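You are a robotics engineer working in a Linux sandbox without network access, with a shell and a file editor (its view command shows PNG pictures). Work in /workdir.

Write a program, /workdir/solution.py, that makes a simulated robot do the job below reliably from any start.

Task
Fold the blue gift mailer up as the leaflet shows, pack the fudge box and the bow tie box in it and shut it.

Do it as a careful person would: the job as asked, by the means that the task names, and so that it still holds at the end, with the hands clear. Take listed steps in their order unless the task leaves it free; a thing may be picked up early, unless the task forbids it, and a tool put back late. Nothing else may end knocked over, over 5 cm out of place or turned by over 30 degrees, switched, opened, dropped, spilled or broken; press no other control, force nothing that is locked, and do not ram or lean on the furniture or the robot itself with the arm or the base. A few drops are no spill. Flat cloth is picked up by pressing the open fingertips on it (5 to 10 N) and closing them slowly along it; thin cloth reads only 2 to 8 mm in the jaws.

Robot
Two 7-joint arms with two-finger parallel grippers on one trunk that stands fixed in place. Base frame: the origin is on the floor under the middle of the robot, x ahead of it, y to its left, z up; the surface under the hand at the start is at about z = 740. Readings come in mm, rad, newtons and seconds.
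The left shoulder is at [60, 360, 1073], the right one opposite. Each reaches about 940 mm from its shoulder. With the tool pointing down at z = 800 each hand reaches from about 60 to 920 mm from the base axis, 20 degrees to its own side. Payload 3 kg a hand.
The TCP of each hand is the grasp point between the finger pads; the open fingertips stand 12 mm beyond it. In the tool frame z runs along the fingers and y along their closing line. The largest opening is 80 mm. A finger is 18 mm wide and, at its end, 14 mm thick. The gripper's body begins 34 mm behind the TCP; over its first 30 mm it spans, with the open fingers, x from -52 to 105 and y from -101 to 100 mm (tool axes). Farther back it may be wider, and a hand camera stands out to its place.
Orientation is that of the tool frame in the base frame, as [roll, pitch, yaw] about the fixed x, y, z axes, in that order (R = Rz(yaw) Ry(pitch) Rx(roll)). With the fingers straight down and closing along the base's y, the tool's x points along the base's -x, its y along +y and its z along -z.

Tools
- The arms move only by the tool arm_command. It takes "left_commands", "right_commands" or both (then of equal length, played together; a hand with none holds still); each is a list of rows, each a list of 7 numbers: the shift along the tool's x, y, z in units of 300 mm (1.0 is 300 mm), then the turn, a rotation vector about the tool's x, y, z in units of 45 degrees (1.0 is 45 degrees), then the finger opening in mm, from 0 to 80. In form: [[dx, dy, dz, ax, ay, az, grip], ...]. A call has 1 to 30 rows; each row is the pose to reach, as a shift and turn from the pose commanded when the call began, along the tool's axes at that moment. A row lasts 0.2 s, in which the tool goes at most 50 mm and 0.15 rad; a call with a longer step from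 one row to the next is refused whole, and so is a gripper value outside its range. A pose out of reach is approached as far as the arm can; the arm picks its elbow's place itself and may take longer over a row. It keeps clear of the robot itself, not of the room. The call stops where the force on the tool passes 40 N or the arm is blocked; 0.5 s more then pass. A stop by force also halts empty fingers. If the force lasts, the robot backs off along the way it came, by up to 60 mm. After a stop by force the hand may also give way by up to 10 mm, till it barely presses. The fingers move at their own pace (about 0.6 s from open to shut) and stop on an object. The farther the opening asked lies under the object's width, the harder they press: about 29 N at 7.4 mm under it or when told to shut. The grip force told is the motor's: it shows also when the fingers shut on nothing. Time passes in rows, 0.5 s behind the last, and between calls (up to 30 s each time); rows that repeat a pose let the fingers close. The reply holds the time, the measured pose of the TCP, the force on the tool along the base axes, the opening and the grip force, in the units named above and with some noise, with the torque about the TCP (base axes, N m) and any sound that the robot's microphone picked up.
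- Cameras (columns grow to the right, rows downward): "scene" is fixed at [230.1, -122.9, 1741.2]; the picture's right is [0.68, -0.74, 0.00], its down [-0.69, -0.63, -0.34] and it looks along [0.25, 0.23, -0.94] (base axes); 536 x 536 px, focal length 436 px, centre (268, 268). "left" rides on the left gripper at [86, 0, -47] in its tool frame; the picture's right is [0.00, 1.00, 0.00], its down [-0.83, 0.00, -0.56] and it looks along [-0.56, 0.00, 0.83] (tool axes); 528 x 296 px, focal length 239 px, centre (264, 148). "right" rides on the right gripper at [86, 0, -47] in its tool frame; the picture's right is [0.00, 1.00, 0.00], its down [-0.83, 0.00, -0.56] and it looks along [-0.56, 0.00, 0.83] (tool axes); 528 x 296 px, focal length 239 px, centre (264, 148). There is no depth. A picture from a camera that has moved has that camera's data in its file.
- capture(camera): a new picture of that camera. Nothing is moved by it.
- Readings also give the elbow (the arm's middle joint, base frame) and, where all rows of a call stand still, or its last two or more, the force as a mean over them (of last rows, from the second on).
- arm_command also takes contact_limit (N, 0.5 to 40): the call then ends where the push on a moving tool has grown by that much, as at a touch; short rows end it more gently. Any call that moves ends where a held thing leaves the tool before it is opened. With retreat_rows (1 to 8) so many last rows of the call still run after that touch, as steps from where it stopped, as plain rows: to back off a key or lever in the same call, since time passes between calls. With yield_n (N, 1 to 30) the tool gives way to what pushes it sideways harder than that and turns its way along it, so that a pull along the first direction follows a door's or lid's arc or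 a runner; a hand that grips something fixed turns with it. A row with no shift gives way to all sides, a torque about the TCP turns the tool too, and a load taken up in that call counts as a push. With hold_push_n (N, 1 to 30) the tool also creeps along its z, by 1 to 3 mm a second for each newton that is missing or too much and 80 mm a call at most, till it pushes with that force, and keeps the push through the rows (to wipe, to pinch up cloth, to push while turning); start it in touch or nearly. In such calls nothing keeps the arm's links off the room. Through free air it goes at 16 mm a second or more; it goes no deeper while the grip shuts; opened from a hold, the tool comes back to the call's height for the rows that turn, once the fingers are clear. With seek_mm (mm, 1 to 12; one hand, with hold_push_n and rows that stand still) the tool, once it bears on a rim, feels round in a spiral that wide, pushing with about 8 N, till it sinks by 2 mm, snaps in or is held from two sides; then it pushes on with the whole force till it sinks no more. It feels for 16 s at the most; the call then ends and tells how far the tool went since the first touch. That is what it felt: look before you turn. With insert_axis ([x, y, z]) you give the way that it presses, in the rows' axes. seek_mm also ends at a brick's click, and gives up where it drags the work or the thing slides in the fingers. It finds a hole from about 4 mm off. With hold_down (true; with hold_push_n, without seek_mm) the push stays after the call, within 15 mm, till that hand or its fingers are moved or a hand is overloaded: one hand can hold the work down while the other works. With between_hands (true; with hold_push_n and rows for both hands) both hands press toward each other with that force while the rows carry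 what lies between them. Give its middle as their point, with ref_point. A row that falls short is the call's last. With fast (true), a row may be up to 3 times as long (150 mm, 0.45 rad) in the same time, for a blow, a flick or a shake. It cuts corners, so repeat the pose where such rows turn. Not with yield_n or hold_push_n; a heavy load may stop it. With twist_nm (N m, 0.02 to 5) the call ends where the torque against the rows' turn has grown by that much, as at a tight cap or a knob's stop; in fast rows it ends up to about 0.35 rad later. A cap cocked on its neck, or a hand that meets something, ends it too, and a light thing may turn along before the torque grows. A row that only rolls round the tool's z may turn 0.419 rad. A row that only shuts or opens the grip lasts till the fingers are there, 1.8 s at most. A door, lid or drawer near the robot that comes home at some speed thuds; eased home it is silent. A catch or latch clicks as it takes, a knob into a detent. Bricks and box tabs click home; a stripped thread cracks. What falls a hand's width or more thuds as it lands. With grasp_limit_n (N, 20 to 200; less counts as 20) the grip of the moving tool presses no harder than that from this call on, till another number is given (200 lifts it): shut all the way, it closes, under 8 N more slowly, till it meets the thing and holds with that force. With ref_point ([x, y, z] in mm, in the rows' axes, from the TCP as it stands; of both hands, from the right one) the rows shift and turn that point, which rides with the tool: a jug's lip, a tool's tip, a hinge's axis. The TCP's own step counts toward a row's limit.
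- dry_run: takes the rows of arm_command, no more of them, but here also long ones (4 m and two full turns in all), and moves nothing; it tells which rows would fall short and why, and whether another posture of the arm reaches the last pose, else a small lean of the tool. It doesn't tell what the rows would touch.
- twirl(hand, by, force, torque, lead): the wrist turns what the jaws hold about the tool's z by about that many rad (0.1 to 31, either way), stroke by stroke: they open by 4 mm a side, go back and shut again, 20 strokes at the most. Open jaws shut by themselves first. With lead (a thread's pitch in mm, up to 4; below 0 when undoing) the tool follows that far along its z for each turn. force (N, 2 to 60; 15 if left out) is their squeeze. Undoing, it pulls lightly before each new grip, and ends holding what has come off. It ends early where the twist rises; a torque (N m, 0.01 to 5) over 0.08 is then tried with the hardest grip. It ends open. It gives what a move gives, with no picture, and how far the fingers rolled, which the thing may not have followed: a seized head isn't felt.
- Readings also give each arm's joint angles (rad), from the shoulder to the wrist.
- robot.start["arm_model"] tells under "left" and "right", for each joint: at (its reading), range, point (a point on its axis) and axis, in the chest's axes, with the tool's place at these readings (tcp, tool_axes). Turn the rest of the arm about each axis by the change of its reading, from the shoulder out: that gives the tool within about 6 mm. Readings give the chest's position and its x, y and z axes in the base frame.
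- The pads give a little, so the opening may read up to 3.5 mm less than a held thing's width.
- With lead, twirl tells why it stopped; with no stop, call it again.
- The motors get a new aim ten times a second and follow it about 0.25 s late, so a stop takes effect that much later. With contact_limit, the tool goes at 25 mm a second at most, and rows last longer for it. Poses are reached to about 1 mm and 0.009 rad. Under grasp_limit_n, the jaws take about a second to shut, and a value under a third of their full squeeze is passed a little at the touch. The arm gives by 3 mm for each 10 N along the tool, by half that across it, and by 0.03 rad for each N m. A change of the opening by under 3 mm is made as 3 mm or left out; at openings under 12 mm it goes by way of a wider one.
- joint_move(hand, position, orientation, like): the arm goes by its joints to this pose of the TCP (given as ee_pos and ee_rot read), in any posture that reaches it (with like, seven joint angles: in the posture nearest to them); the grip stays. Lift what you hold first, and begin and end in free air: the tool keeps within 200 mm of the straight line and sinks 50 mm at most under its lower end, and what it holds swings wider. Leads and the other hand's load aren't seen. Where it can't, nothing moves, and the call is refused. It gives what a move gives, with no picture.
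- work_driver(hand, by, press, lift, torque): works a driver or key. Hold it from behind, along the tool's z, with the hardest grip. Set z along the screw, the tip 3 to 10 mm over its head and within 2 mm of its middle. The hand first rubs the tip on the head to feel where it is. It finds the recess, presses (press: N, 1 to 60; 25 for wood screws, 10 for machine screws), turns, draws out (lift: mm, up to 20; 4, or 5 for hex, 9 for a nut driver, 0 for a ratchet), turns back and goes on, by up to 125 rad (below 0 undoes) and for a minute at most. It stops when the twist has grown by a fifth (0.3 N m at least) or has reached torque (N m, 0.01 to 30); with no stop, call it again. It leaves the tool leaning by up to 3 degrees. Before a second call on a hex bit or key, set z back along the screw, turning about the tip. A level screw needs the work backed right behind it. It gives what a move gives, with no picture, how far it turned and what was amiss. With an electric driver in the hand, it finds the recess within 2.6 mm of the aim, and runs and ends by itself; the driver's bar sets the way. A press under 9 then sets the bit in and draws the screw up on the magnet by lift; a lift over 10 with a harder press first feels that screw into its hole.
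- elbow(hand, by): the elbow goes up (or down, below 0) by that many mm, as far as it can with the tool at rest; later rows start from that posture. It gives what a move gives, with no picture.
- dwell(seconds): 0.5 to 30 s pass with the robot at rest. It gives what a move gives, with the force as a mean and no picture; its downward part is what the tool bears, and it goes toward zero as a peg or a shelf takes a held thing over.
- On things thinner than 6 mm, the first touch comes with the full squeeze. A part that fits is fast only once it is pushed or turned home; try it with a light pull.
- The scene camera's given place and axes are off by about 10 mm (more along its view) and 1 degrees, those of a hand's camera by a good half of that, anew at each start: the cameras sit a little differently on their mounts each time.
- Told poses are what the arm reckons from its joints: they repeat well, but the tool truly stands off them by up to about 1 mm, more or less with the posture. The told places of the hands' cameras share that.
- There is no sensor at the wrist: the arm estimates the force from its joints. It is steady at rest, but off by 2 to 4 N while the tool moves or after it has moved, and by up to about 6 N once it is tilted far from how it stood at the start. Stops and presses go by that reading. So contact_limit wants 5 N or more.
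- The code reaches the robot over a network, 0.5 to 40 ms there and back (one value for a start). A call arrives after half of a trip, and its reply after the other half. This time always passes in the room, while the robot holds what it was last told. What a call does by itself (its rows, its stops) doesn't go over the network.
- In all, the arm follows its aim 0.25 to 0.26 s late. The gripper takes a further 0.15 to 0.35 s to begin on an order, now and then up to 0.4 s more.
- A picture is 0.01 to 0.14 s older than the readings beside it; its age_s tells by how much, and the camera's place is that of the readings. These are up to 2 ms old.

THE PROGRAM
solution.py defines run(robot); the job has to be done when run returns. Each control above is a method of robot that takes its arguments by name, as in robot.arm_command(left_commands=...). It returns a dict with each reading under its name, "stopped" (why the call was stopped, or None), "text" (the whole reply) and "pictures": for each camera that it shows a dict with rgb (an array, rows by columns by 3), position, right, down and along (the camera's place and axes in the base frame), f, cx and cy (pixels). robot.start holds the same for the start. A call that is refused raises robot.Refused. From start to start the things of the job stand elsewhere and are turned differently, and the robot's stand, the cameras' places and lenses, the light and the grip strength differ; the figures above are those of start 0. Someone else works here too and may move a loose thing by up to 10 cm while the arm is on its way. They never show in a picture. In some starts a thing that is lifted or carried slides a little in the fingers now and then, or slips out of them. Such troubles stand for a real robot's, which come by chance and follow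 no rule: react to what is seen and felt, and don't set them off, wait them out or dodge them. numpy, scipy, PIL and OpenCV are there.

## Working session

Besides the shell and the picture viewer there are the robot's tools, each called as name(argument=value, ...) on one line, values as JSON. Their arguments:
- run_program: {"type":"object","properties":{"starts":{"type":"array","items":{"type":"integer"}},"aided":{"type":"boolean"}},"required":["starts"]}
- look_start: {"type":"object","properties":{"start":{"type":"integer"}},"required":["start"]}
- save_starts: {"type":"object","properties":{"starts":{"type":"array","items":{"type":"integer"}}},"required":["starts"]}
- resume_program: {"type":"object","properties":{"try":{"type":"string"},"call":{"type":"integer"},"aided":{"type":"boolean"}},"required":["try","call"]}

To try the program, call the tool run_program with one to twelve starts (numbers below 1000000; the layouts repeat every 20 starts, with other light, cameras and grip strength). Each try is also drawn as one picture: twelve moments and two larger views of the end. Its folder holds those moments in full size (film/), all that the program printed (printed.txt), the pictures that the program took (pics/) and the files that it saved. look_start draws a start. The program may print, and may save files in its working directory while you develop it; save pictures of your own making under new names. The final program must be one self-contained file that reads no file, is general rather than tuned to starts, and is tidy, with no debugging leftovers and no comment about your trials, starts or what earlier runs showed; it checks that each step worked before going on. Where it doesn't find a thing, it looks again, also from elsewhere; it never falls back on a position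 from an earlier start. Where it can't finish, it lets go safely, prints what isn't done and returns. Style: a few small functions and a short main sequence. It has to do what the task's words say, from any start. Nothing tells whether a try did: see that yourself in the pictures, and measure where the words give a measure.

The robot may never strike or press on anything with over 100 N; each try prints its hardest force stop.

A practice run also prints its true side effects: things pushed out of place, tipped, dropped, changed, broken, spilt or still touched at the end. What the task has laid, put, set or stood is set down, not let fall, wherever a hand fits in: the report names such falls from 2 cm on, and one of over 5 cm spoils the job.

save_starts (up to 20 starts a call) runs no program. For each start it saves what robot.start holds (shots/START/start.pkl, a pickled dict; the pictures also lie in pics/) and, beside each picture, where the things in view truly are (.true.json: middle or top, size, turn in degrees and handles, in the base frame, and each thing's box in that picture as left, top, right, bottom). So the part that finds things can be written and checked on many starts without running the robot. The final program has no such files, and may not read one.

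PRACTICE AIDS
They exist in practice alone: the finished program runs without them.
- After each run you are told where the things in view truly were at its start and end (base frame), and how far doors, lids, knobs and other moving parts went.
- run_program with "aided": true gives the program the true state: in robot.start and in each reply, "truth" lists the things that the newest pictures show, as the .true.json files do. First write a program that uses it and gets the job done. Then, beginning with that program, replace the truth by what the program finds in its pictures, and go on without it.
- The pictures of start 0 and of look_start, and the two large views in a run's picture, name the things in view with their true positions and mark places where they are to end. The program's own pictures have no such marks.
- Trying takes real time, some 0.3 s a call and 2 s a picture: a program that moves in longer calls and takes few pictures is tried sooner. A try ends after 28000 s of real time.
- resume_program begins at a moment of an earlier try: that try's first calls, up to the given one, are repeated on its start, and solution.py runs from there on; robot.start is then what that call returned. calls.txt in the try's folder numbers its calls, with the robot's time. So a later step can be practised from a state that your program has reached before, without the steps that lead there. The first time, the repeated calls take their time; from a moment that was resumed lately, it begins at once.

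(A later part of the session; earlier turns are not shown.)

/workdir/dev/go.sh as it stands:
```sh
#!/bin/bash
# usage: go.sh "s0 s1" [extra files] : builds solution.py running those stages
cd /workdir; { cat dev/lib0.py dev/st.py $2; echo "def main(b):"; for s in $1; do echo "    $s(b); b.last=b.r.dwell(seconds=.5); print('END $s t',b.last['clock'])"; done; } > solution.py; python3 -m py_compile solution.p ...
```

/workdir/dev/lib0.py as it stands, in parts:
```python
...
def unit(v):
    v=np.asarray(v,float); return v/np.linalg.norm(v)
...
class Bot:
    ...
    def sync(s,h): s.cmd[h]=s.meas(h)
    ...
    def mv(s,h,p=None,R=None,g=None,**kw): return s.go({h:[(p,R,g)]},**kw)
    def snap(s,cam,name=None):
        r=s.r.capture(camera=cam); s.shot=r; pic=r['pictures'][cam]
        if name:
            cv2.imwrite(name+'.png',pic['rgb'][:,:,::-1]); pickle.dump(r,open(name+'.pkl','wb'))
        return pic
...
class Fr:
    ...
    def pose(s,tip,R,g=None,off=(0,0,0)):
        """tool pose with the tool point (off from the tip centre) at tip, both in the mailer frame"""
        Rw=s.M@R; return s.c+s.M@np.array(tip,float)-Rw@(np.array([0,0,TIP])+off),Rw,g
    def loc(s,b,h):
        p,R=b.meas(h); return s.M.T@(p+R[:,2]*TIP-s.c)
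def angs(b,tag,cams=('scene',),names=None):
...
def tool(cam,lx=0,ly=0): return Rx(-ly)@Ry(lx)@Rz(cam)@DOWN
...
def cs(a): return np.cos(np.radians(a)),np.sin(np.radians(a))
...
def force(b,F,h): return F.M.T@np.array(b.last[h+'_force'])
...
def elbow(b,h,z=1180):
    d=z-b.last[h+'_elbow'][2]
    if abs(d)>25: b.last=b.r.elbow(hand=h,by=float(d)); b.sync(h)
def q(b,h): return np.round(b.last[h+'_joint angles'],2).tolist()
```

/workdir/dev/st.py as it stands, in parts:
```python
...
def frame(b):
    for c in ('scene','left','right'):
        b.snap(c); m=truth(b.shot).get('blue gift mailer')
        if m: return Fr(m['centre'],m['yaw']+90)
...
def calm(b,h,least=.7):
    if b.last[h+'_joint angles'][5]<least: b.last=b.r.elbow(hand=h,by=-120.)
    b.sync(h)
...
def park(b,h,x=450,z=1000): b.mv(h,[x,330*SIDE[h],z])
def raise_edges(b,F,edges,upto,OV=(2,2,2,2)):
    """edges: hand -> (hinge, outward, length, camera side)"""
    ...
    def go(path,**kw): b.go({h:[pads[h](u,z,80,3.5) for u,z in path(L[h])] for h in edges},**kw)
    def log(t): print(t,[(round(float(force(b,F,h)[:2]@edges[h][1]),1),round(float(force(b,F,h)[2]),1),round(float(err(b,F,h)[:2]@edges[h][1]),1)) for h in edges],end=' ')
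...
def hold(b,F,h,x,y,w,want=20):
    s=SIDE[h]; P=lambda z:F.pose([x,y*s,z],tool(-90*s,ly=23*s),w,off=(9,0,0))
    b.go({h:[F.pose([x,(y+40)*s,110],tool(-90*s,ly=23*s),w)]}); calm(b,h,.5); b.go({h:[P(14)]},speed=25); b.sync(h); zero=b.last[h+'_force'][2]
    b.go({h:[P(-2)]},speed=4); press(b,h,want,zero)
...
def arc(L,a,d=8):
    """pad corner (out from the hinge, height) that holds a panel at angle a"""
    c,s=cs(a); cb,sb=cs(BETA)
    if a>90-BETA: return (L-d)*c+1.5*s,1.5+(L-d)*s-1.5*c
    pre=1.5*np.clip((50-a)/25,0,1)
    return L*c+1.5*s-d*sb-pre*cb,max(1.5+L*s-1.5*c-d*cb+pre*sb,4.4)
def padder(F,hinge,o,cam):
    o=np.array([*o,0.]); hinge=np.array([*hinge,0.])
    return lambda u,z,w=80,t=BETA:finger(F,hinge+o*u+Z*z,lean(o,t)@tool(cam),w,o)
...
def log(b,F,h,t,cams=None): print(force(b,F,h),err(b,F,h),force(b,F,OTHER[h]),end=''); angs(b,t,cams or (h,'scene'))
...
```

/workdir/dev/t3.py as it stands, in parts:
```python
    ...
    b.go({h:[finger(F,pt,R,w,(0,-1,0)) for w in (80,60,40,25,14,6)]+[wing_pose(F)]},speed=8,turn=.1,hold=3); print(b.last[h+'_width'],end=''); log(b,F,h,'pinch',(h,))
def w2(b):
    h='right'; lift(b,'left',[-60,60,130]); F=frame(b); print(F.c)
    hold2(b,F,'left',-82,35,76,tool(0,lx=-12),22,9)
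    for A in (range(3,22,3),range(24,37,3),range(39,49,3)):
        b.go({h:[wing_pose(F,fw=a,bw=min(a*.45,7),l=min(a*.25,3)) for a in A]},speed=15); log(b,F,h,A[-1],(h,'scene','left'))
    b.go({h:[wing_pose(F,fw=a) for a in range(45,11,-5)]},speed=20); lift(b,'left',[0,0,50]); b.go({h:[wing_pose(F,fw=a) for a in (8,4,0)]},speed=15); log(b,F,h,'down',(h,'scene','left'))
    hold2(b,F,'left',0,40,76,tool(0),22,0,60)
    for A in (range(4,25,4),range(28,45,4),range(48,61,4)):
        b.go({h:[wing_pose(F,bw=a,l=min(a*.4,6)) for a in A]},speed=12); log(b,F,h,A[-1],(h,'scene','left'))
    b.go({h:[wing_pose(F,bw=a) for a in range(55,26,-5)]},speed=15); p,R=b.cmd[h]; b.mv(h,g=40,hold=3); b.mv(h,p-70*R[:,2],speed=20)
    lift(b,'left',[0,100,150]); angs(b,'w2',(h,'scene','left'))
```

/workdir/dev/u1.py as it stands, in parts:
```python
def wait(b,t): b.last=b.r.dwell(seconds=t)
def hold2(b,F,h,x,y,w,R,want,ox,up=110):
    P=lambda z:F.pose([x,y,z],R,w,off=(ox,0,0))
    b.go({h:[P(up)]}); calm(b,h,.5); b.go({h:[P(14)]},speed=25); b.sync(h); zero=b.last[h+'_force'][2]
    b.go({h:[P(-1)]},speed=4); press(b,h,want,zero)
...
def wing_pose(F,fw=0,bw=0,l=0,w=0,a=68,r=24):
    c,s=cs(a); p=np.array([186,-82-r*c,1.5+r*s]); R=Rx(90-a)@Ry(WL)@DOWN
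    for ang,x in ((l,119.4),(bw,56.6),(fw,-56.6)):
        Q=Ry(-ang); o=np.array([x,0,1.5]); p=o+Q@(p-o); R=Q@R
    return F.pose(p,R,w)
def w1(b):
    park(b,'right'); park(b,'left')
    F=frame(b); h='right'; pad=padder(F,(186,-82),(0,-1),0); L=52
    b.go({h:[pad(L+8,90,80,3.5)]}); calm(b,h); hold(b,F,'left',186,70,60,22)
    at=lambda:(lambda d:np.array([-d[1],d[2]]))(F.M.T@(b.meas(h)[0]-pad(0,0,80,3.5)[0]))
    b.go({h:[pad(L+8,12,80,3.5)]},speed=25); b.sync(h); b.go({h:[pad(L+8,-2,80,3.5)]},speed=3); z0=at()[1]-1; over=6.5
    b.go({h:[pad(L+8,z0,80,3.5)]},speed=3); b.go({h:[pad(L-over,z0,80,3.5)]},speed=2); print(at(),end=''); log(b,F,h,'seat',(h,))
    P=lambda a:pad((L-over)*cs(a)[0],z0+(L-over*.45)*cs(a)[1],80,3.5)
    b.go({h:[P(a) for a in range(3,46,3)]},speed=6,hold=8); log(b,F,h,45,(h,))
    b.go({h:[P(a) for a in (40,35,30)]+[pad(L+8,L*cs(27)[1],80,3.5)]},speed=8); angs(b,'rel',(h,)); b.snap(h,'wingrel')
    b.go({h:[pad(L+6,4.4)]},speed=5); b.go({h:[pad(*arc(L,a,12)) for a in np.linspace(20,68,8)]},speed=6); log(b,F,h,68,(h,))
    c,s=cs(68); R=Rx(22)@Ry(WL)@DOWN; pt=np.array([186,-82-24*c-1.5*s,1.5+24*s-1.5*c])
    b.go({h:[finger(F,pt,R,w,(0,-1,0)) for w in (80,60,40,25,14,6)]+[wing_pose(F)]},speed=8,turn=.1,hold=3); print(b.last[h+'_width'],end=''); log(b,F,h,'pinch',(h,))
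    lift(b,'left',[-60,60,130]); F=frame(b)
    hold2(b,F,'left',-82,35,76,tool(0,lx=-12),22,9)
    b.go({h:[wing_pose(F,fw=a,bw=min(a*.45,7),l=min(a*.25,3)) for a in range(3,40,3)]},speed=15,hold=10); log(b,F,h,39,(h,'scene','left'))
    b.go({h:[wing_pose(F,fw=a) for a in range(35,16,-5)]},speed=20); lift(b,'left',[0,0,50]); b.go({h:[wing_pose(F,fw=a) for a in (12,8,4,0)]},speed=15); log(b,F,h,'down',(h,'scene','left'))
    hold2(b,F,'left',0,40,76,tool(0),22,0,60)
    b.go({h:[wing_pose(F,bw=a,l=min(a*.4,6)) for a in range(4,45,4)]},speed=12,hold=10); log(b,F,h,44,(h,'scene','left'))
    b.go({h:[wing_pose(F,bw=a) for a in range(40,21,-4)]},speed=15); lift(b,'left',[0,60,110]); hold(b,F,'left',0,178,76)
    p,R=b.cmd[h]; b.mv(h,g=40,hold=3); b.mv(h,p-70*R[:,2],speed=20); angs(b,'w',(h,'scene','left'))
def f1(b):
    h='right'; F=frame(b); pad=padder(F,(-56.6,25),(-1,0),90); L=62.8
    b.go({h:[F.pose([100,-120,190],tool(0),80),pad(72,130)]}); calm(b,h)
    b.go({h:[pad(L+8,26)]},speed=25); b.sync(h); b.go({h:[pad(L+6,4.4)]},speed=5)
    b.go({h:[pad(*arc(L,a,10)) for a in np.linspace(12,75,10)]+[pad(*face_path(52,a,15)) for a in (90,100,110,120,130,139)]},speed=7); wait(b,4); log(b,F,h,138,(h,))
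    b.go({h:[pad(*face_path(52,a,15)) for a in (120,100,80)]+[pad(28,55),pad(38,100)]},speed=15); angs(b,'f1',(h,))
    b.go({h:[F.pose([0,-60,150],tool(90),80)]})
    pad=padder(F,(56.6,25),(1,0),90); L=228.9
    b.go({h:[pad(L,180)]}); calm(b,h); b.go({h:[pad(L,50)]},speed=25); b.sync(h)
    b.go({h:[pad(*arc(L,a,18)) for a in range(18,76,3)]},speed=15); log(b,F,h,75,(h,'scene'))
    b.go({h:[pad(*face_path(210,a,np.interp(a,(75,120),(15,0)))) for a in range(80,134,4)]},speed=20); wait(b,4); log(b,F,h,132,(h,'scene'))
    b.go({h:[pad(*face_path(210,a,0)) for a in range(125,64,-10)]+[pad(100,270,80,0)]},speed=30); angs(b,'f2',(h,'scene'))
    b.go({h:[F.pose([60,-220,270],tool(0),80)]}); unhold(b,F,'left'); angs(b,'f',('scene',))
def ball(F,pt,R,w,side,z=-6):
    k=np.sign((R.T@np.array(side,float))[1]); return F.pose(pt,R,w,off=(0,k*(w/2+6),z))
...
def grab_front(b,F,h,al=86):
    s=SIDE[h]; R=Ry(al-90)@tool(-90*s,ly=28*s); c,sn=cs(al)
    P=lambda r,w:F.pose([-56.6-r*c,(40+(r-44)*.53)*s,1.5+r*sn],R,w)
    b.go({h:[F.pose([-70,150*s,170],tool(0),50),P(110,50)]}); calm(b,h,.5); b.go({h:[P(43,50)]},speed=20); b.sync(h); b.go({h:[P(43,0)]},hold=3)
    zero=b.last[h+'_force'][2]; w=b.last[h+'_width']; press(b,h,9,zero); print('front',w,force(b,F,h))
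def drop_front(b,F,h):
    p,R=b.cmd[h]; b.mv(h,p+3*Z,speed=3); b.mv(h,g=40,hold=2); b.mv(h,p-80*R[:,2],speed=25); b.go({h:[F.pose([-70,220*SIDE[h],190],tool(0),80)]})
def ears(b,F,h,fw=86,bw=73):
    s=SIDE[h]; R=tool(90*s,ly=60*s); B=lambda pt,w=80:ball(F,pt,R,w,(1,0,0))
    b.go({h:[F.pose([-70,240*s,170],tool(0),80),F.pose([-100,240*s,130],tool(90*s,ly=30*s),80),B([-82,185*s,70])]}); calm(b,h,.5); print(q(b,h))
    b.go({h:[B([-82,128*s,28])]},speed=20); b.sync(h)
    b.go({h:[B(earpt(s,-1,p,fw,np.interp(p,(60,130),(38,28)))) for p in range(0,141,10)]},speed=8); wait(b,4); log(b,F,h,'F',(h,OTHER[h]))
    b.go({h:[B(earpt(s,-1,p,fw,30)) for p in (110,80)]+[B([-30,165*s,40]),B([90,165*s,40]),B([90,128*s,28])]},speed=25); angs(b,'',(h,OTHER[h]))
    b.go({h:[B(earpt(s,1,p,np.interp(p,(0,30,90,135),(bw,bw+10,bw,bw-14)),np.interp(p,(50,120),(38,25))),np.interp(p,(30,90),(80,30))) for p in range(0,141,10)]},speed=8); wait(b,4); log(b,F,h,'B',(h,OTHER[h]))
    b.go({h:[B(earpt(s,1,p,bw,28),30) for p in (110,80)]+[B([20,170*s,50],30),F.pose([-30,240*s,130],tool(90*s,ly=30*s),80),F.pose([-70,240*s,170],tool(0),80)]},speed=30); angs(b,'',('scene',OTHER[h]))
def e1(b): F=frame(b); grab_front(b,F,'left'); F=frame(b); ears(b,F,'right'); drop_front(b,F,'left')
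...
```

View /workdir/pics/a.png

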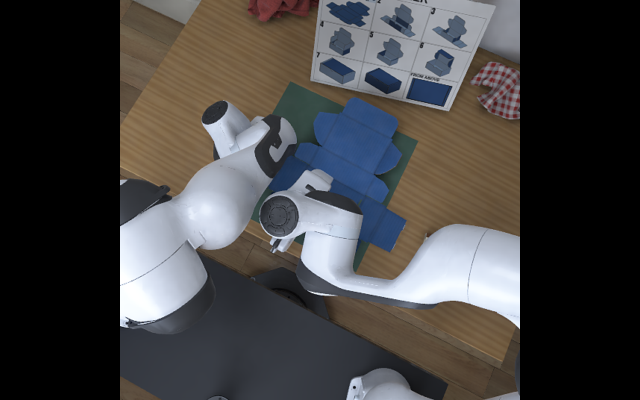

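```bash
cd /workdir; python3 -c "
import pickle,numpy as np
np.set_printoptions(precision=2,suppress=True,linewidth=200)
d=pickle.load(open('shots/12/start.pkl','rb')); m=d['arm_model']
for k,v in m['left'].items(): print(k,np.array(v).tolist() if k in('tcp',) else np.round(np.array(v),2).tolist())
print(np.round(m['right']['range'],2).tolist()); print(d['chest position'],d['left_elbow'])
"
```

```text
at [0.14, -0.1, 0.09, 2.19, 0.01, 1.04, 0.22]
range [[-2.86, 2.86], [-1.73, 1.73], [-2.86, 2.86], [0.1, 3.04], [-2.86, 2.86], [-0.58, 3.12], [-3.65, 2.08]]
point [[60.0, 360.0, 0.0], [60.0, 360.0, 0.0], [30.1, 364.1, 314.6], [110.1, 345.7, 322.4], [474.1, 263.4, 199.9], [474.1, 263.4, 199.9], [560.0, 244.2, 92.9]]
axis [[0.0, 0.0, -1.0], [0.14, 0.99, 0.0], [0.09, -0.01, -1.0], [0.22, 0.97, 0.01], [-0.84, 0.19, 0.5], [0.22, 0.98, -0.0], [0.0, 0.0, 1.0]]Traceback (most recent call last):
    return bound(*args, **kwds)
numpy._core._exceptions._UFuncOutputCastingError: Cannot cast ufunc 'multiply' output from dtype('float64') to dtype('bool') with casting rule 'same_kind'

During handling of the above exception, another exception occurred:

Traceback (most recent call last):
  File "<string>", line 5, in <module>
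    for k,v in m['left'].items(): print(k,np.array(v).tolist() if k in('tcp',) else np.round(np.array(v),2).tolist())
                                                                                    ~~~~~~~~^^^^^^^^^^^^^^^
numpy._core._exceptions._UFuncOutputCastingError: Cannot cast ufunc 'multiply' output from dtype('float64') to dtype('bool') with casting rule 'same_kind'
```

```bash
cd /workdir; cat > dev/arm.py <<'E'
import pickle,numpy as np
from scipy.spatial.transform import Rotation as Rot
from scipy.optimize import least_squares
_d=pickle.load(open('/workdir/shots/12/start.pkl','rb')); AM=_d['arm_model']; CH=np.array(_d['chest position'])
def fk(h,q):
    m=AM[h]; R=np.eye(3); t=np.zeros(3); pts=[]
    for a,p,ax,qq in zip(m['at'],m['point'],m['axis'],q):
        p=np.array(p); pts.append(R@p+t+CH); Q=Rot.from_rotvec(np.array(ax)*(qq-a)).as_matrix(); t=R@(p-Q@p)+t; R=R@Q
    return R@np.array(m['tcp'])+t+CH,R@np.array(m['tool_axes']).T,np.array(pts)
def swivel(h,P):
    s=1 if h=='left' else -1; u=P[4]-P[0]; u/=np.linalg.norm(u); up=np.array([0,0,1.])-u*u[2]; up/=np.linalg.norm(up); e=P[3]-P[0]
    return np.degrees(np.arctan2(e@np.cross(up,u)*s,e@up))
def ik(h,p,R,psi,q0=None):
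    s=1 if h=='left' else -1
    q0=np.array([.1*s,.5,-.8*s*np.sign(psi),2.2,.8*s*np.sign(psi),1.,-.3 if s>0 else .3]) if q0 is None else q0
    def f(q):
        a,B,P=fk(h,q); return np.r_[(a-p)/100,Rot.from_matrix(B.T@R).as_rotvec(),np.radians(swivel(h,P)-psi)]
    r=least_squares(f,q0); return r.x,r.cost
def margin(h,q):
    r=np.array(AM[h]['range']); return np.minimum(q-r[:,0],r[:,1]-q)
E
cat > dev/chk2.py <<'E'
import sys; sys.path.insert(0,'dev')
exec(open('dev/lib0.py').read()); exec(open('dev/st.py').read()); exec(open('dev/u1.py').read()); from arm import *
print(AM['right']['range'],np.round(AM['left']['tool_axes'],2).tolist())
a,B,P=fk('right',[-0.52,0.833,1.459,2.381,-1.347,1.058,0.365]); print(a,P[3],P[4],swivel('right',P))
F=Fr((460,0),0); pf=padder(F,(-56.6,25),(-1,0),90); pb=padder(F,(56.6,25),(1,0),90); pw=padder(F,(186,-82),(0,-1),0)
S={'wingpad':('right',pw(52,0,80,3.5)),'wing0':('right',wing_pose(F)),'wingfw':('right',wing_pose(F,fw=39)),'wingbw':('right',wing_pose(F,bw=44)),
'front0':('right',pf(70,4)),'front138':('right',pf(-38,36)),'back0':('right',pb(229,50)),'back130':('right',pb(-135,160,80,0)),
'lidhold':('left',F.pose([186,70,0],tool(-90,ly=23),60)),'fwhold':('left',F.pose([-82,35,0],tool(0,lx=-12),60)),'far':('left',F.pose([0,178,0],tool(-90,ly=23),60)),
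'grab':('left',F.pose([-58,40,45],tool(-90,ly=28),60)),'earF':('right',F.pose([-125,-128,25],tool(-90,ly=-60),60)),'earB':('right',F.pose([20,-80,25],tool(-90,ly=-60),60)),
'earFl':('left',F.pose([-125,128,25],tool(90,ly=60),60)),'side0':('right',F.pose([0,-183,0],tool(0),60)),'side1':('right',F.pose([0,-90,100],tool(0),60))}
np.set_printoptions(precision=1)
for n,(h,(p,R,_)) in S.items():
    o=n.ljust(9); q0=None
    for psi in (25,45,65):
        q0,c=ik(h,p,R,psi,q0); P=fk(h,q0)[2]; o+=f' | {psi} q5={q0[4]:.1f} q6={q0[5]:.1f} q7={q0[6]:.1f} m={margin(h,q0).min():.1f} el={P[3][1]:.0f},{P[3][2]:.0f}'+('!' if c>1e-4 else '')
    print(o)
E
python3 dev/chk2.py
```

```text
[[-2.86234, 2.86234], [-1.72788, 1.72788], [-2.86234, 2.86234], [0.10472, 3.03687], [-2.86234, 2.86234], [-0.57596, 3.12414], [-3.64774, 2.07694]] [[-1.0, -0.0, 0.0], [-0.0, 1.0, -0.0], [0.0, -0.0, -1.0]]
[378.4  22.1 895.4] [ 309.2 -408.  1278.7] [ 348.4  -58.9 1103. ] 47.49696900772408
wingpad   | 25 q5=-0.7 q6=0.6 q7=0.8 m=0.8 el=-352,1217 | 45 q5=-1.1 q6=0.8 q7=1.0 m=0.6 el=-416,1170 | 65 q5=-1.4 q6=1.1 q7=1.1 m=0.4 el=-459,1109
wing0     | 25 q5=0.1 q6=1.3 q7=0.2 m=0.6 el=-337,1153 | 45 q5=-0.3 q6=1.4 q7=0.3 m=0.5 el=-382,1121 | 65 q5=-0.6 q6=1.4 q7=0.5 m=0.3 el=-412,1078
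wingfw    | 25 q5=-0.3 q6=0.5 q7=0.4 m=0.8 el=-414,1331 | 45 q5=-0.9 q6=0.7 q7=0.7 m=0.9 el=-492,1270 | 65 q5=-1.2 q6=0.9 q7=0.9 m=0.6 el=-542,1192
wingbw    | 25 q5=-0.6 q6=0.3 q7=0.5 m=0.8 el=-404,1299 | 45 q5=-1.1 q6=0.5 q7=0.8 m=0.8 el=-484,1238 | 65 q5=-1.4 q6=0.8 q7=1.0 m=0.5 el=-536,1162
front0    | 25 q5=-1.5 q6=0.6 q7=0.5 m=0.7 el=-287,1287 | 45 q5=-1.7 q6=0.9 q7=0.5 m=0.7 el=-351,1232 | 65 q5=-1.8 q6=1.2 q7=0.4 m=0.5 el=-404,1154
front138  | 25 q5=-1.3 q6=0.6 q7=0.1 m=0.9 el=-306,1281 | 45 q5=-1.5 q6=0.9 q7=0.2 m=0.8 el=-370,1228 | 65 q5=-1.7 q6=1.2 q7=0.2 m=0.5 el=-418,1154
back0     | 25 q5=-0.3 q6=1.5 q7=-1.0 m=0.4 el=-216,1076 | 45 q5=-0.7 q6=1.5 q7=-0.9 m=0.3 el=-221,1066 | 65 q5=-1.0 q6=1.6 q7=-0.9 m=0.2 el=-219,1058
back130   | 25 q5=-0.7 q6=0.8 q7=-0.2 m=0.6 el=-360,1354 | 45 q5=-1.0 q6=1.0 q7=0.1 m=0.6 el=-411,1293 | 65 q5=-1.2 q6=1.3 q7=0.2 m=0.6 el=-443,1210
lidhold   | 25 q5=-0.1 q6=0.4 q7=-1.3 m=0.8 el=356,1214 | 45 q5=-0.8 q6=0.5 q7=-0.8 m=0.6 el=435,1158 | 65 q5=-1.2 q6=0.7 q7=-0.7 m=0.3 el=483,1093
fwhold    | 25 q5=-1.5 q6=0.5 q7=2.0 m=-1.0 el=324,1288 | 45 q5=-1.7 q6=0.8 q7=2.0 m=-1.3 el=400,1232 | 65 q5=-1.8 q6=1.1 q7=1.9 m=-1.5 el=461,1152
far       | 25 q5=-0.1 q6=-0.0 q7=-1.4 m=0.4 el=434,1287 | 45 q5=-1.4 q6=0.3 q7=-0.5 m=0.6 el=555,1208 | 65 q5=-1.6 q6=0.6 q7=-0.4 m=0.5 el=616,1130
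grab      | 25 q5=1.2 q6=-0.0 q7=-2.2 m=0.5 el=327,1316 | 45 q5=1.9 q6=-0.4 q7=-3.0 m=0.2 el=380,1249 | 65 q5=1.6 q6=-0.7 q7=-2.9 m=-0.1 el=430,1171
earF      | 25 q5=1.7 q6=0.7 q7=-0.1 m=0.3 el=-432,1304 | 45 q5=1.7 q6=0.3 q7=-0.1 m=0.3 el=-525,1245 | 65 q5=1.5 q6=0.0 q7=-0.2 m=0.3 el=-595,1162
earB      | 25 q5=1.5 q6=0.6 q7=0.3 m=0.7 el=-400,1271 | 45 q5=1.3 q6=0.3 q7=0.4 m=0.7 el=-483,1218 | 65 q5=0.5 q6=0.1 q7=0.9 m=0.5 el=-558,1135
earFl     | 25 q5=1.7 q6=0.7 q7=-0.1 m=0.3 el=432,1304 | 45 q5=1.7 q6=0.3 q7=-0.1 m=0.3 el=525,1245 | 65 q5=1.5 q6=0.0 q7=-0.2 m=0.3 el=595,1162
side0     | 25 q5=-1.2 q6=0.5 q7=1.2 m=0.6 el=-429,1289 | 45 q5=-1.4 q6=0.8 q7=1.3 m=0.6 el=-515,1231 | 65 q5=-1.6 q6=1.1 q7=1.4 m=0.5 el=-577,1151
side1     | 25 q5=-0.8 q6=0.6 q7=1.1 m=0.6 el=-397,1332 | 45 q5=-1.1 q6=0.9 q7=1.3 m=0.7 el=-472,1271 | 65 q5=-1.4 q6=1.2 q7=1.4 m=0.6 el=-524,1188
```

```bash
cd /workdir
cat >> dev/st.py <<'E'
from scipy.optimize import least_squares
def fk(m,q):
    R=np.eye(3); t=np.zeros(3); pts=[]
    for a,p,ax,qq in zip(m['at'],np.array(m['point']),np.array(m['axis']),q):
        pts.append(R@p+t); Q=Rot.from_rotvec(ax*(qq-a)).as_matrix(); t=R@(p-Q@p)+t; R=R@Q
    return R@m['tcp']+t,R@np.array(m['tool_axes']).T,pts
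def swivel(h,P):
    u=unit(P[4]-P[0]); up=unit(Z-u*u[2]); e=P[3]-P[0]
    return np.arctan2(e@np.cross(up,u)*SIDE[h],e@up)
ARM={}
def psi(b,h): return round(np.degrees(swivel(h,fk(ARM[h],b.last[h+'_joint angles'])[2])))
def posture(b,h,p,R,deg):
    m=ARM[h]; lo,hi=np.array(m['range']).T+[[.1],[-.1]]; lo[5]=.2; chest=np.array(b.last['chest position'])
    def f(q):
        a,B,P=fk(m,q); return np.r_[(a+chest-p)/50,Rot.from_matrix(B.T@R).as_rotvec()*3,swivel(h,P)-np.radians(deg)]
    best=min((least_squares(f,[0,.4,deg/50,2.2,q5,.9,q7],bounds=(lo,hi),max_nfev=30) for q5 in (-1.3,1.3) for q7 in (-2,.5)),key=lambda r:r.cost)
    b.last=b.r.joint_move(hand=h,position=p.tolist(),orientation=Rot.from_matrix(R).as_euler('xyz').tolist(),like=best.x.tolist()); b.sync(h)
    if best.cost>1e-3 or abs(psi(b,h)-deg)>8: print('posture',h,deg,psi(b,h),round(best.cost,3),q(b,h))
def stage(b,F,h,R,deg,x=-20):
    p,Rw,_=F.pose([x,290*SIDE[h],210],R); b.mv(h,p); posture(b,h,p,Rw,deg)
E
python3 - <<'E'
import pickle
m=pickle.load(open('/workdir/shots/12/start.pkl','rb'))['arm_model']
open('/workdir/dev/st.py','a').write('ARM.update(%r)\n'%{h:{k:m[h][k] for k in ('at','range','point','axis','tcp','tool_axes')} for h in ('left','right')})
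s=open('/workdir/dev/u1.py').read()
s=s.replace("""    b.go({h:[F.pose([100,-120,190],tool(0),80),pad(72,130)]}); calm(b,h)
""","""    b.last=b.r.elbow(hand='left',by=60.); print(psi(b,'left'),end=' '); b.last=b.r.elbow(hand='left',by=-220.); print(psi(b,'left'),force(b,F,'left'))
    b.go({h:[F.pose([100,-120,190],tool(0),80),pad(72,130)]}); calm(b,h)
""")
s=s.replace("""    b.go({h:[F.pose([-70,150*s,170],tool(0),50),P(110,50)]}); calm(b,h,.5);""","""    stage(b,F,h,R,70); b.go({h:[P(130,50)]});""")
s=s.replace("print('front',w,force(b,F,h))","print('front',w,force(b,F,h),psi(b,h),q(b,h))")
s=s.replace("b.mv(h,p-80*R[:,2],speed=25); b.go({h:[F.pose([-70,220*SIDE[h],190],tool(0),80)]})","b.mv(h,p-130*R[:,2],speed=25); stage(b,F,h,tool(0),55)")
s=s.replace("""    b.go({h:[F.pose([-70,240*s,170],tool(0),80),F.pose([-100,240*s,130],tool(90*s,ly=30*s),80),B([-82,185*s,70])]}); calm(b,h,.5); print(q(b,h))""","""    stage(b,F,h,R,0); b.go({h:[B([-82,185*s,70])]}); print(psi(b,h),q(b,h))""")
s=s.replace("""+[B([20,170*s,50],30),F.pose([-30,240*s,130],tool(90*s,ly=30*s),80),F.pose([-70,240*s,170],tool(0),80)]},speed=30);""","""+[B([20,170*s,50],30)]},speed=30); stage(b,F,h,tool(0),55);""")
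s=s.replace("""    park(b,'right'); park(b,'left')
    F=frame(b);""","""    park(b,'right'); park(b,'left')
    F=frame(b); stage(b,F,'right',tool(0),55,100); stage(b,F,'left',tool(-90,ly=23),65,100);""")
s=s.replace("""    b.last=b.r.elbow(hand='left',by=60.); print(psi(b,'left'),end=' '); b.last=b.r.elbow(hand='left',by=-220.); print(psi(b,'left'),force(b,F,'left'))
""","    print(psi(b,'left'),psi(b,'right'))\n")
open('/workdir/dev/u1.py','w').write(s)
E
dev/go.sh "w1 f1 e1 e2" dev/u1.py
```

```text
(no output)
```

run_program(starts=[12], aided=true)

```text
start 12: the program ran to its end; ended at 69 s after 51 calls; force stops 1, the hardest at 43 N; side effects: post box is still touched; post box right dust is still touched; picture: runs/048_start12/film.png
truly, at the start (base frame, mm): blue gift mailer middle [453.0, 1.0, 741.0], turned -92.0 degrees; fudge box middle [481.0, -343.0, 749.0], turned 102.0 degrees; blue gift mailer inside top [457.0, 1.0, 743.0], turned -92.0 degrees; bow tie box middle [493.0, 328.0, 749.0], turned 135.0 degrees; blue gift mailer left inner wall middle [459.0, 195.0, 741.0], turned to 0.0 degrees (shut 90.0, open 0.0); blue gift mailer left back ear middle [543.0, 114.0, 741.0], turned to 0.0 degrees (shut 90.0, open 0.0); blue gift mailer left wall top middle [458.0, 161.0, 741.0], turned to 0.0 degrees (shut 90.0, open 0.0); blue gift mailer left outer wall middle [457.0, 126.0, 741.0], turned to -0.0 degrees (shut 90.0, open 0.0); blue gift mailer right inner wall middle [448.0, -193.0, 741.0], turned to 0.0 degrees (shut 90.0, open 0.0); blue gift mailer left lid wing middle [631.0, 101.0, 741.0], turned to 0.0 degrees (shut 90.0, open 0.0); blue gift mailer right lid wing middle [625.0, -109.0, 741.0],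 turned to 0.0 degrees (shut 90.0, open 0.0); blue gift mailer right back ear middle [537.0, -116.0, 741.0], turned to 0.0 degrees (shut 90.0, open 0.0); blue gift mailer right wall top middle [449.0, -159.0, 741.0], turned to 0.0 degrees (shut 90.0, open 0.0); blue gift mailer right outer wall middle [450.0, -124.0, 741.0], turned to -0.0 degrees (shut 90.0, open 0.0); blue gift mailer left front ear middle [370.0, 118.0, 741.0], turned to -0.0 degrees (shut 90.0, open 0.0); blue gift mailer back wall middle [541.0, -1.0, 741.0], turned to -0.0 degrees (shut 90.0, open 0.0)
truly, at the end (base frame, mm): blue gift mailer middle [459.0, 0.0, 742.0], turned -92.0 degrees; fudge box middle [481.0, -343.0, 749.0], turned 102.0 degrees; blue gift mailer inside top [463.0, -1.0, 744.0], turned -92.0 degrees; bow tie box middle [493.0, 328.0, 749.0], turned 135.0 degrees; blue gift mailer right lid wing middle [616.0, -97.0, 799.0], turned to 68.1 degrees (shut 90.0, open 0.0); blue gift mailer left outer wall middle [463.0, 124.0, 742.0], turned to 0.4 degrees (shut 90.0, open 0.0); blue gift mailer front wall middle [373.0, 2.0, 751.0], turned to 17.9 degrees (shut 90.0, open 0.0); blue gift mailer back wall middle [546.0, -3.0, 751.0], turned to 13.3 degrees (shut 90.0, open 0.0); blue gift mailer lid middle [627.0, -6.0, 779.0], turned to 8.6 degrees (shut 90.0, open 0.0); blue gift mailer right back ear middle [541.0, -118.0, 750.0], turned to 0.2 degrees (shut 90.0, open 0.0); blue gift mailer left front ear middle [377.0, 117.0, 751.0], turned to 0.7 degrees (shut 90.0, open 0.0); blue gift mailer left back ear middle [548.0, 112.0, 751.0], turned to 1.3 degrees (shut 90.0, open 0.0); blue gift mailer tuck flap middle [703.0, -9.0, 811.0], turned to 0.2 degrees (shut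 90.0, open 0.0); blue gift mailer left wall top middle [464.0, 159.0, 743.0], turned to 0.0 degrees (shut 90.0, open 0.0); blue gift mailer left inner wall middle [465.0, 194.0, 743.0], turned to 0.0 degrees (shut 90.0, open 0.0); blue gift mailer right outer wall middle [455.0, -125.0, 742.0], turned to 0.4 degrees (shut 90.0, open 0.0)
truly, parts that move: blue gift mailer left inner wall turns from 90 (shut) to 0 (open) degrees: 0 at the start, 0 to 0 on the way, 0 at the end; blue gift mailer left back ear turns from 90 (shut) to 0 (open) degrees: 0 at the start, 0 to 1.4 on the way, 1.3 at the end; blue gift mailer left wall top turns from 90 (shut) to 0 (open) degrees: 0 at the start, 0 to 0 on the way, 0 at the end; blue gift mailer left outer wall turns from 90 (shut) to 0 (open) degrees: -0 at the start, -0 to 2.6 on the way, 0.4 at the end; blue gift mailer right inner wall turns from 90 (shut) to 0 (open) degrees: 0 at the start, 0 to 0 on the way, -0 at the end; blue gift mailer left lid wing turns from 90 (shut) to 0 (open) degrees: 0 at the start, 0 to 0.2 on the way, 0.2 at the end; blue gift mailer right lid wing turns from 90 (shut) to 0 (open) degrees: 0 at the start, 0 to 68.1 on the way, 68.1 at the end; blue gift mailer right back ear turns from 90 (shut) to 0 (open) degrees: 0 at the start, 0 to 0.2 on the way, 0.2 at the end
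[50.6  0.7][ -1.3 -11.8   4.6] [ 0.7 -5.1  0.9] [-3.1  2.5 19. ]seat ([454.0, 1.0, 742.0], -92.0, 0) 
[ -0.6 -10.7   6.8] [ 0.9 -4.3  1.7] [-3.   5.3 19. ]45 ([455.0, 2.0, 742.0], -92.0, 0) rlw=42
rel ([455.0, 2.0, 742.0], -92.0, 0) rlw=19
[ 1.5 -0.9  0.1] [-0.  -0.4  0.6] [-3.2  5.  19.2]68 ([455.0, 2.0, 742.0], -92.0, 0) rlw=64
2.9[ 0.4  6.7 -1. ] [-0.8  2.3  0.4] [-2.5  3.5 18.5]pinch ([455.0, 2.0, 742.0], -92.0, 0) rlw=67
[-2.2  0.9 -4.2] [-0.9 -0.2 -1.8] [-1.3  4.4 24.6]39 ([444.0, 1.0, 777.0], -92.0, 39) bw=7 fw=39 low=2 l=2 rlw=67 row=2
[0.9 2.2 2.7] [-0.1  0.3  0.5] [ 1.1 -1.5 -0.5]down ([459.0, 0.0, 742.0], -92.0, 0) fw=18 lfe=1 low=1 rlw=68
STOP stopped in row 6 (left hand): the force on the tool passed its limit at 43 N (the readings are from after the stop); the commanded pose is now the mea
halted
```

```bash
cd /workdir; tail -9 runs/048_start12/calls.txt | cut -c1-120; python3 - <<'E'
s=open('/workdir/dev/u1.py').read()
s=s.replace("    hold2(b,F,'left',0,40,76,tool(0),22,0,60)\n","def w2(b):\n    h='right'; F=frame(b); hold2(b,F,'left',22,40,76,tool(0),14,0,60); print(q(b,'left'),force(b,F,'left'))\n")
s=s.replace("hold2(b,F,'left',-82,35,76,tool(0,lx=-12),22,9)","hold2(b,F,'left',-82,35,76,tool(0,lx=-12),18,9)")
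s=s.replace("hold(b,F,'left',0,178,76)","hold(b,F,'left',0,178,76,18)")
open('/workdir/dev/u1.py','w').write(s)
E
dev/go.sh "w2 f1 e1 e2" dev/u1.py
```

```text
43 63.3 s arm_command
44 63.3 s capture
45 63.3 s capture
46 63.3 s capture
47 64.4 s arm_command
48 65.3 s arm_command
49 66.8 s arm_command
50 67.7 s arm_command
51 69.3 s arm_command
```

resume_program(try="048_start12", call=43, aided=true)

```text
start 12: the program ran to its end; ended at 256 s after 119 calls; force stops 0; side effects: none; picture: runs/049_start12/film.png
truly, at the start (base frame, mm): blue gift mailer middle [453.0, 1.0, 741.0], turned -92.0 degrees; fudge box middle [481.0, -343.0, 749.0], turned 102.0 degrees; blue gift mailer inside top [457.0, 1.0, 743.0], turned -92.0 degrees; bow tie box middle [493.0, 328.0, 749.0], turned 135.0 degrees; blue gift mailer left inner wall middle [459.0, 195.0, 741.0], turned to 0.0 degrees (shut 90.0, open 0.0); blue gift mailer left back ear middle [543.0, 114.0, 741.0], turned to 0.0 degrees (shut 90.0, open 0.0); blue gift mailer left wall top middle [458.0, 161.0, 741.0], turned to 0.0 degrees (shut 90.0, open 0.0); blue gift mailer left outer wall middle [457.0, 126.0, 741.0], turned to -0.0 degrees (shut 90.0, open 0.0); blue gift mailer right inner wall middle [448.0, -193.0, 741.0], turned to 0.0 degrees (shut 90.0, open 0.0); blue gift mailer left lid wing middle [631.0, 101.0, 741.0], turned to 0.0 degrees (shut 90.0, open 0.0); blue gift mailer right lid wing middle [625.0, -109.0, 741.0], turned to 0.0 degrees (shut 90.0, open 0.0); blue gift mailer right back ear middle [537.0, -116.0, 741.0], turned to 0.0 degrees (shut 90.0, open 0.0); blue gift mailer right wall top middle [449.0, -159.0, 741.0], turned to 0.0 degrees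 (shut 90.0, open 0.0); blue gift mailer right outer wall middle [450.0, -124.0, 741.0], turned to -0.0 degrees (shut 90.0, open 0.0); blue gift mailer left front ear middle [370.0, 118.0, 741.0], turned to -0.0 degrees (shut 90.0, open 0.0); blue gift mailer back wall middle [541.0, -1.0, 741.0], turned to -0.0 degrees (shut 90.0, open 0.0)
truly, at the end (base frame, mm): blue gift mailer middle [463.0, -2.0, 741.0], turned -93.0 degrees; fudge box middle [481.0, -343.0, 749.0], turned 102.0 degrees; blue gift mailer inside top [467.0, -2.0, 743.0], turned -93.0 degrees; bow tie box middle [493.0, 328.0, 749.0], turned 135.0 degrees; blue gift mailer left inner wall middle [475.0, 192.0, 742.0], turned to 0.2 degrees (shut 90.0, open 0.0); blue gift mailer right inner wall middle [452.0, -196.0, 742.0], turned to 0.0 degrees (shut 90.0, open 0.0); blue gift mailer right lid wing middle [566.0, -108.0, 849.0], turned to 39.1 degrees (shut 90.0, open 0.0); blue gift mailer left wall top middle [473.0, 157.0, 742.0], turned to -0.3 degrees (shut 90.0, open 0.0); blue gift mailer right wall top middle [454.0, -162.0, 742.0], turned to 0.0 degrees (shut 90.0, open 0.0); blue gift mailer left lid wing middle [590.0, 96.0, 841.0], turned to 0.2 degrees (shut 90.0, open 0.0); blue gift mailer left front ear middle [429.0, 100.0, 776.0], turned to 66.8 degrees (shut 90.0, open 0.0); blue gift mailer right front ear middle [417.0, -100.0, 776.0], turned to 65.9 degrees (shut 90.0, open 0.0); blue gift mailer left outer wall middle [471.0, 123.0, 742.0], turned to 0.0 degrees (shut 90.0, open 0.0); blue gift mailer right outer wall middle [456.0, -127.0, 742.0], turned to 0.0 degrees (shut 90.0, open 0.0); blue gift mailer right back ear middle [510.0, -99.0, 780.0], turned to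 80.2 degrees (shut 90.0, open 0.0); blue gift mailer left back ear middle [521.0, 89.0, 780.0], turned to 80.6 degrees (shut 90.0, open 0.0)
truly, parts that move: blue gift mailer left inner wall turns from 90 (shut) to 0 (open) degrees: 0 at the start, 0 to 0.3 on the way, 0.2 at the end; blue gift mailer left back ear turns from 90 (shut) to 0 (open) degrees: 0 at the start, 0 to 140.3 on the way, 80.6 at the end; blue gift mailer left wall top turns from 90 (shut) to 0 (open) degrees: 0 at the start, -0.3 to 0 on the way, -0.3 at the end; blue gift mailer left outer wall turns from 90 (shut) to 0 (open) degrees: -0 at the start, -0.1 to 2.6 on the way, 0 at the end; blue gift mailer right inner wall turns from 90 (shut) to 0 (open) degrees: 0 at the start, 0 to 0 on the way, 0 at the end; blue gift mailer left lid wing turns from 90 (shut) to 0 (open) degrees: 0 at the start, 0 to 0.2 on the way, 0.2 at the end; blue gift mailer right lid wing turns from 90 (shut) to 0 (open) degrees: 0 at the start, 0 to 68.1 on the way, 39.1 at the end; blue gift mailer right back ear turns from 90 (shut) to 0 (open) degrees: 0 at the start, 0 to 141.7 on the way, 80.2 at the end
[-0.24, 0.83, 0.81, 2.15, -1.08, 0.65, 1.32] [-1.8  3.7 14. ]
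[-1.1  2.4 -5.1] [ 0.1 -0.5 -1.4] [ 2.4 -1.  11.8]44 ([461.0, -2.0, 742.0], -92.0, 0) bw=44 fw=18 lbe=1 lfe=1 l=5 rlw=68
w ([462.0, 0.0, 742.0], -93.0, 0) bw=17 fw=18 lbe=1 lfe=1 rlw=39
END w2 t 87.2
53 62
[-2.2  0.6  2.5] [-0.6  0.8  1.4] [-0.2  1.6 18.4]138 ([465.0, -1.0, 741.0], -92.0, 0) bw=17 fw=136 lbe=1 lfe=-2 rfe=-2
f1 ([465.0, -1.0, 742.0], -92.0, 0) bw=17 fw=78 lbe=1 lfe=-1 rfe=-1
[1.8 2.1 0.6] [ 0.9 -0.2  0.3] [-1.5  2.5 19.3]75 ([463.0, -1.0, 742.0], -92.0, 1) bw=67 fw=78 lbe=1 lfe=-1 l=10 rlw=39 tf=3
[-0.4  1.2  1.2] [ 1.2 -0.1  1.3] [-1.7  2.5 19.8]132 ([463.0, -1.0, 742.0], -93.0, 0) bw=125 fw=78 lbe=1 lfe=-1 l=8 rfe=-1 rlw=39 tf=3
f2 ([463.0, -1.0, 742.0], -93.0, 0) bw=67 fw=78 lbe=1 lfe=-1 l=1 rfe=-1 rlw=39 tf=2
f ([463.0, -1.0, 741.0], -93.0, 0) bw=67 fw=78 lbe=1 lfe=-1 l=1 rlw=39 tf=2
END f1 t 137.4
front 2.9 [0.6 1.3 7.4] 46 [2.47, -0.95, -2.17, 2.44, -1.68, 0.25, 0.05]
3 [-0.08, 0.19, 0.23, 2.88, 1.73, 0.99, 0.08]
[ 1.   1.1 -1.6] [ 0.6 -0.2  0.2] [-0.2  1.6  7.2]F ([463.0, -1.0, 741.0], -93.0, 0) bw=64 fw=86 lbe=1 lfe=-1 rfe=143
 ([463.0, -1.0, 741.0], -93.0, 0) bw=64 fw=86 lbe=1 lfe=-1 rfe=82 rlw=39
[ 1.7 -0.8 -1.6] [ 0.4 -0.7 -0.2] [0.9 1.7 7.4]B ([464.0, 0.0, 741.0], -92.0, 0) bw=58 fw=86 lbe=1 lfe=-1 rbe=140 rfe=96 rlw=39
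 ([462.0, -1.0, 741.0], -93.0, 0) bw=57 fw=86 lbe=1 lfe=-1 rbe=80 rfe=66
END e1 t 200.3
front 2.9 [-0.1 -0.  10.5] 54 [2.39, -1.07, -2.08, 2.46, -1.87, 0.4, 0.27]
2 [-0.06, 0.23, 0.16, 2.79, 1.54, 1.01, 0.15]
[ 1.5  0.9 -0.1] [0.6 1.1 0.5] [-0.3  0.4 10.2]F ([464.0, -3.0, 741.0], -94.0, 0) bw=57 fw=85 lbe=1 lfe=145 rbe=80 rfe=66
 ([464.0, -3.0, 742.0], -94.0, 0) bw=57 fw=86 lbe=2 lfe=84 rbe=80 rfe=66
[ 1.8  4.  -3.2] [0.4 1.3 0.6] [0.1 0.3 9.9]B ([464.0, -3.0, 742.0], -94.0, 0) bw=58 fw=86 lbe=140 lfe=97 rbe=80 rfe=66
 ([463.0, -2.0, 741.0], -93.0, 0) bw=57 fw=86 lbe=81 lfe=67 rbe=80 rfe=66 rlw=39
END e2 t 255.8
```

```bash
cd /workdir
grep dwell runs/049_start12/calls.txt | tail -1; cat > dev/u2.py <<'E'
def sq(b):
    F=frame(b); raise_edges(b,F,{'left':((0,163),(0,1),60,0),'right':((0,-163),(0,-1),60,0)},[list(range(3,49,3))+[48]*8]); angs(b,'sq',('scene','left','right'))
def chain(s,x,be,t,a,r=38,d=9.5):
    p=np.array([93.3,1.5])
    for L,g in ((63,be),(7,be+t),(r,be+t+a)): p=p+L*np.array(cs(g))
    c,sn=cs(be+t+a); p=p+d*np.array([sn,-c]); return [x,s*p[0],p[1]]
def side_up(b,F,h,x=-12):
    s=SIDE[h]; pad=padder(F,(x,93.3*s),(0,s),0)
    b.go({h:[pad(140,90)]}); b.go({h:[pad(134,6)]},speed=15); b.sync(h)
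    for A in (range(14,51,4),range(54,105,5)):
        b.go({h:[pad(*arc(122,a,14)) for a in A]},speed=12); log(b,F,h,A[-1],(h,OTHER[h]))
    wait(b,2); b.go({h:[pad(95,100),pad(110,150)]},speed=45); angs(b,'up',(h,OTHER[h]))
def roll(b,F,h,x=-12):
    s=SIDE[h]; A=lambda pt,w,ly:ball(F,pt,tool(0,ly=ly*s),w,(0,-s,0))
    b.go({h:[A([x,190*s,150],50,20),A(chain(s,x,40,0,22),50,20)]},speed=30); b.sync(h)
    K=np.array([(40,0,22,50,20),(65,2,32,50,20),(88,5,45,50,20),(90,15,75,50,20),(90,30,105,38,12),(90,55,110,23,4)],float)
    for i in range(1,6):
        b.go({h:[A(chain(s,x,*k[:3]),*k[3:]) for k in np.linspace(K[i-1],K[i],5)[1:]]},speed=8)
        if i>1: log(b,F,h,i,(h,OTHER[h]))
    b.snap(OTHER[h],'o1'); b.snap(h,'h1')
    b.go({h:[F.pose([x,88.5*s,28],tool(0),15)]},speed=3,hold=2); log(b,F,h,'w15',(h,OTHER[h]))
    b.go({h:[F.pose([x,90*s,28],tool(0),8)]},speed=3,hold=4); print(b.last[h+'_width'],b.last[h+'_grasp_force'],end=''); log(b,F,h,'w8',(h,OTHER[h]))
    b.go({h:[F.pose([x,90*s,17],tool(0),8)]},speed=2,contact_limit=18); print(F.loc(b,h),b.last[h+'_width'],end=''); log(b,F,h,'dn',(h,OTHER[h]))
    b.mv(h,g=30,hold=3); b.mv(h,b.cmd[h][0]+90*Z,speed=20); angs(b,'out',(h,OTHER[h],'scene'))
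def r1(b): F=frame(b); b.mv('left',b.cmd['left'][0]+100*Z); grab_front(b,F,'left',88); F=frame(b); side_up(b,F,'right')
def r2(b): roll(b,frame(b),'right')
E
dev/go.sh "sq r1 r2" "dev/u1.py dev/u2.py"
```

```text
162 255.8 s dwell
```

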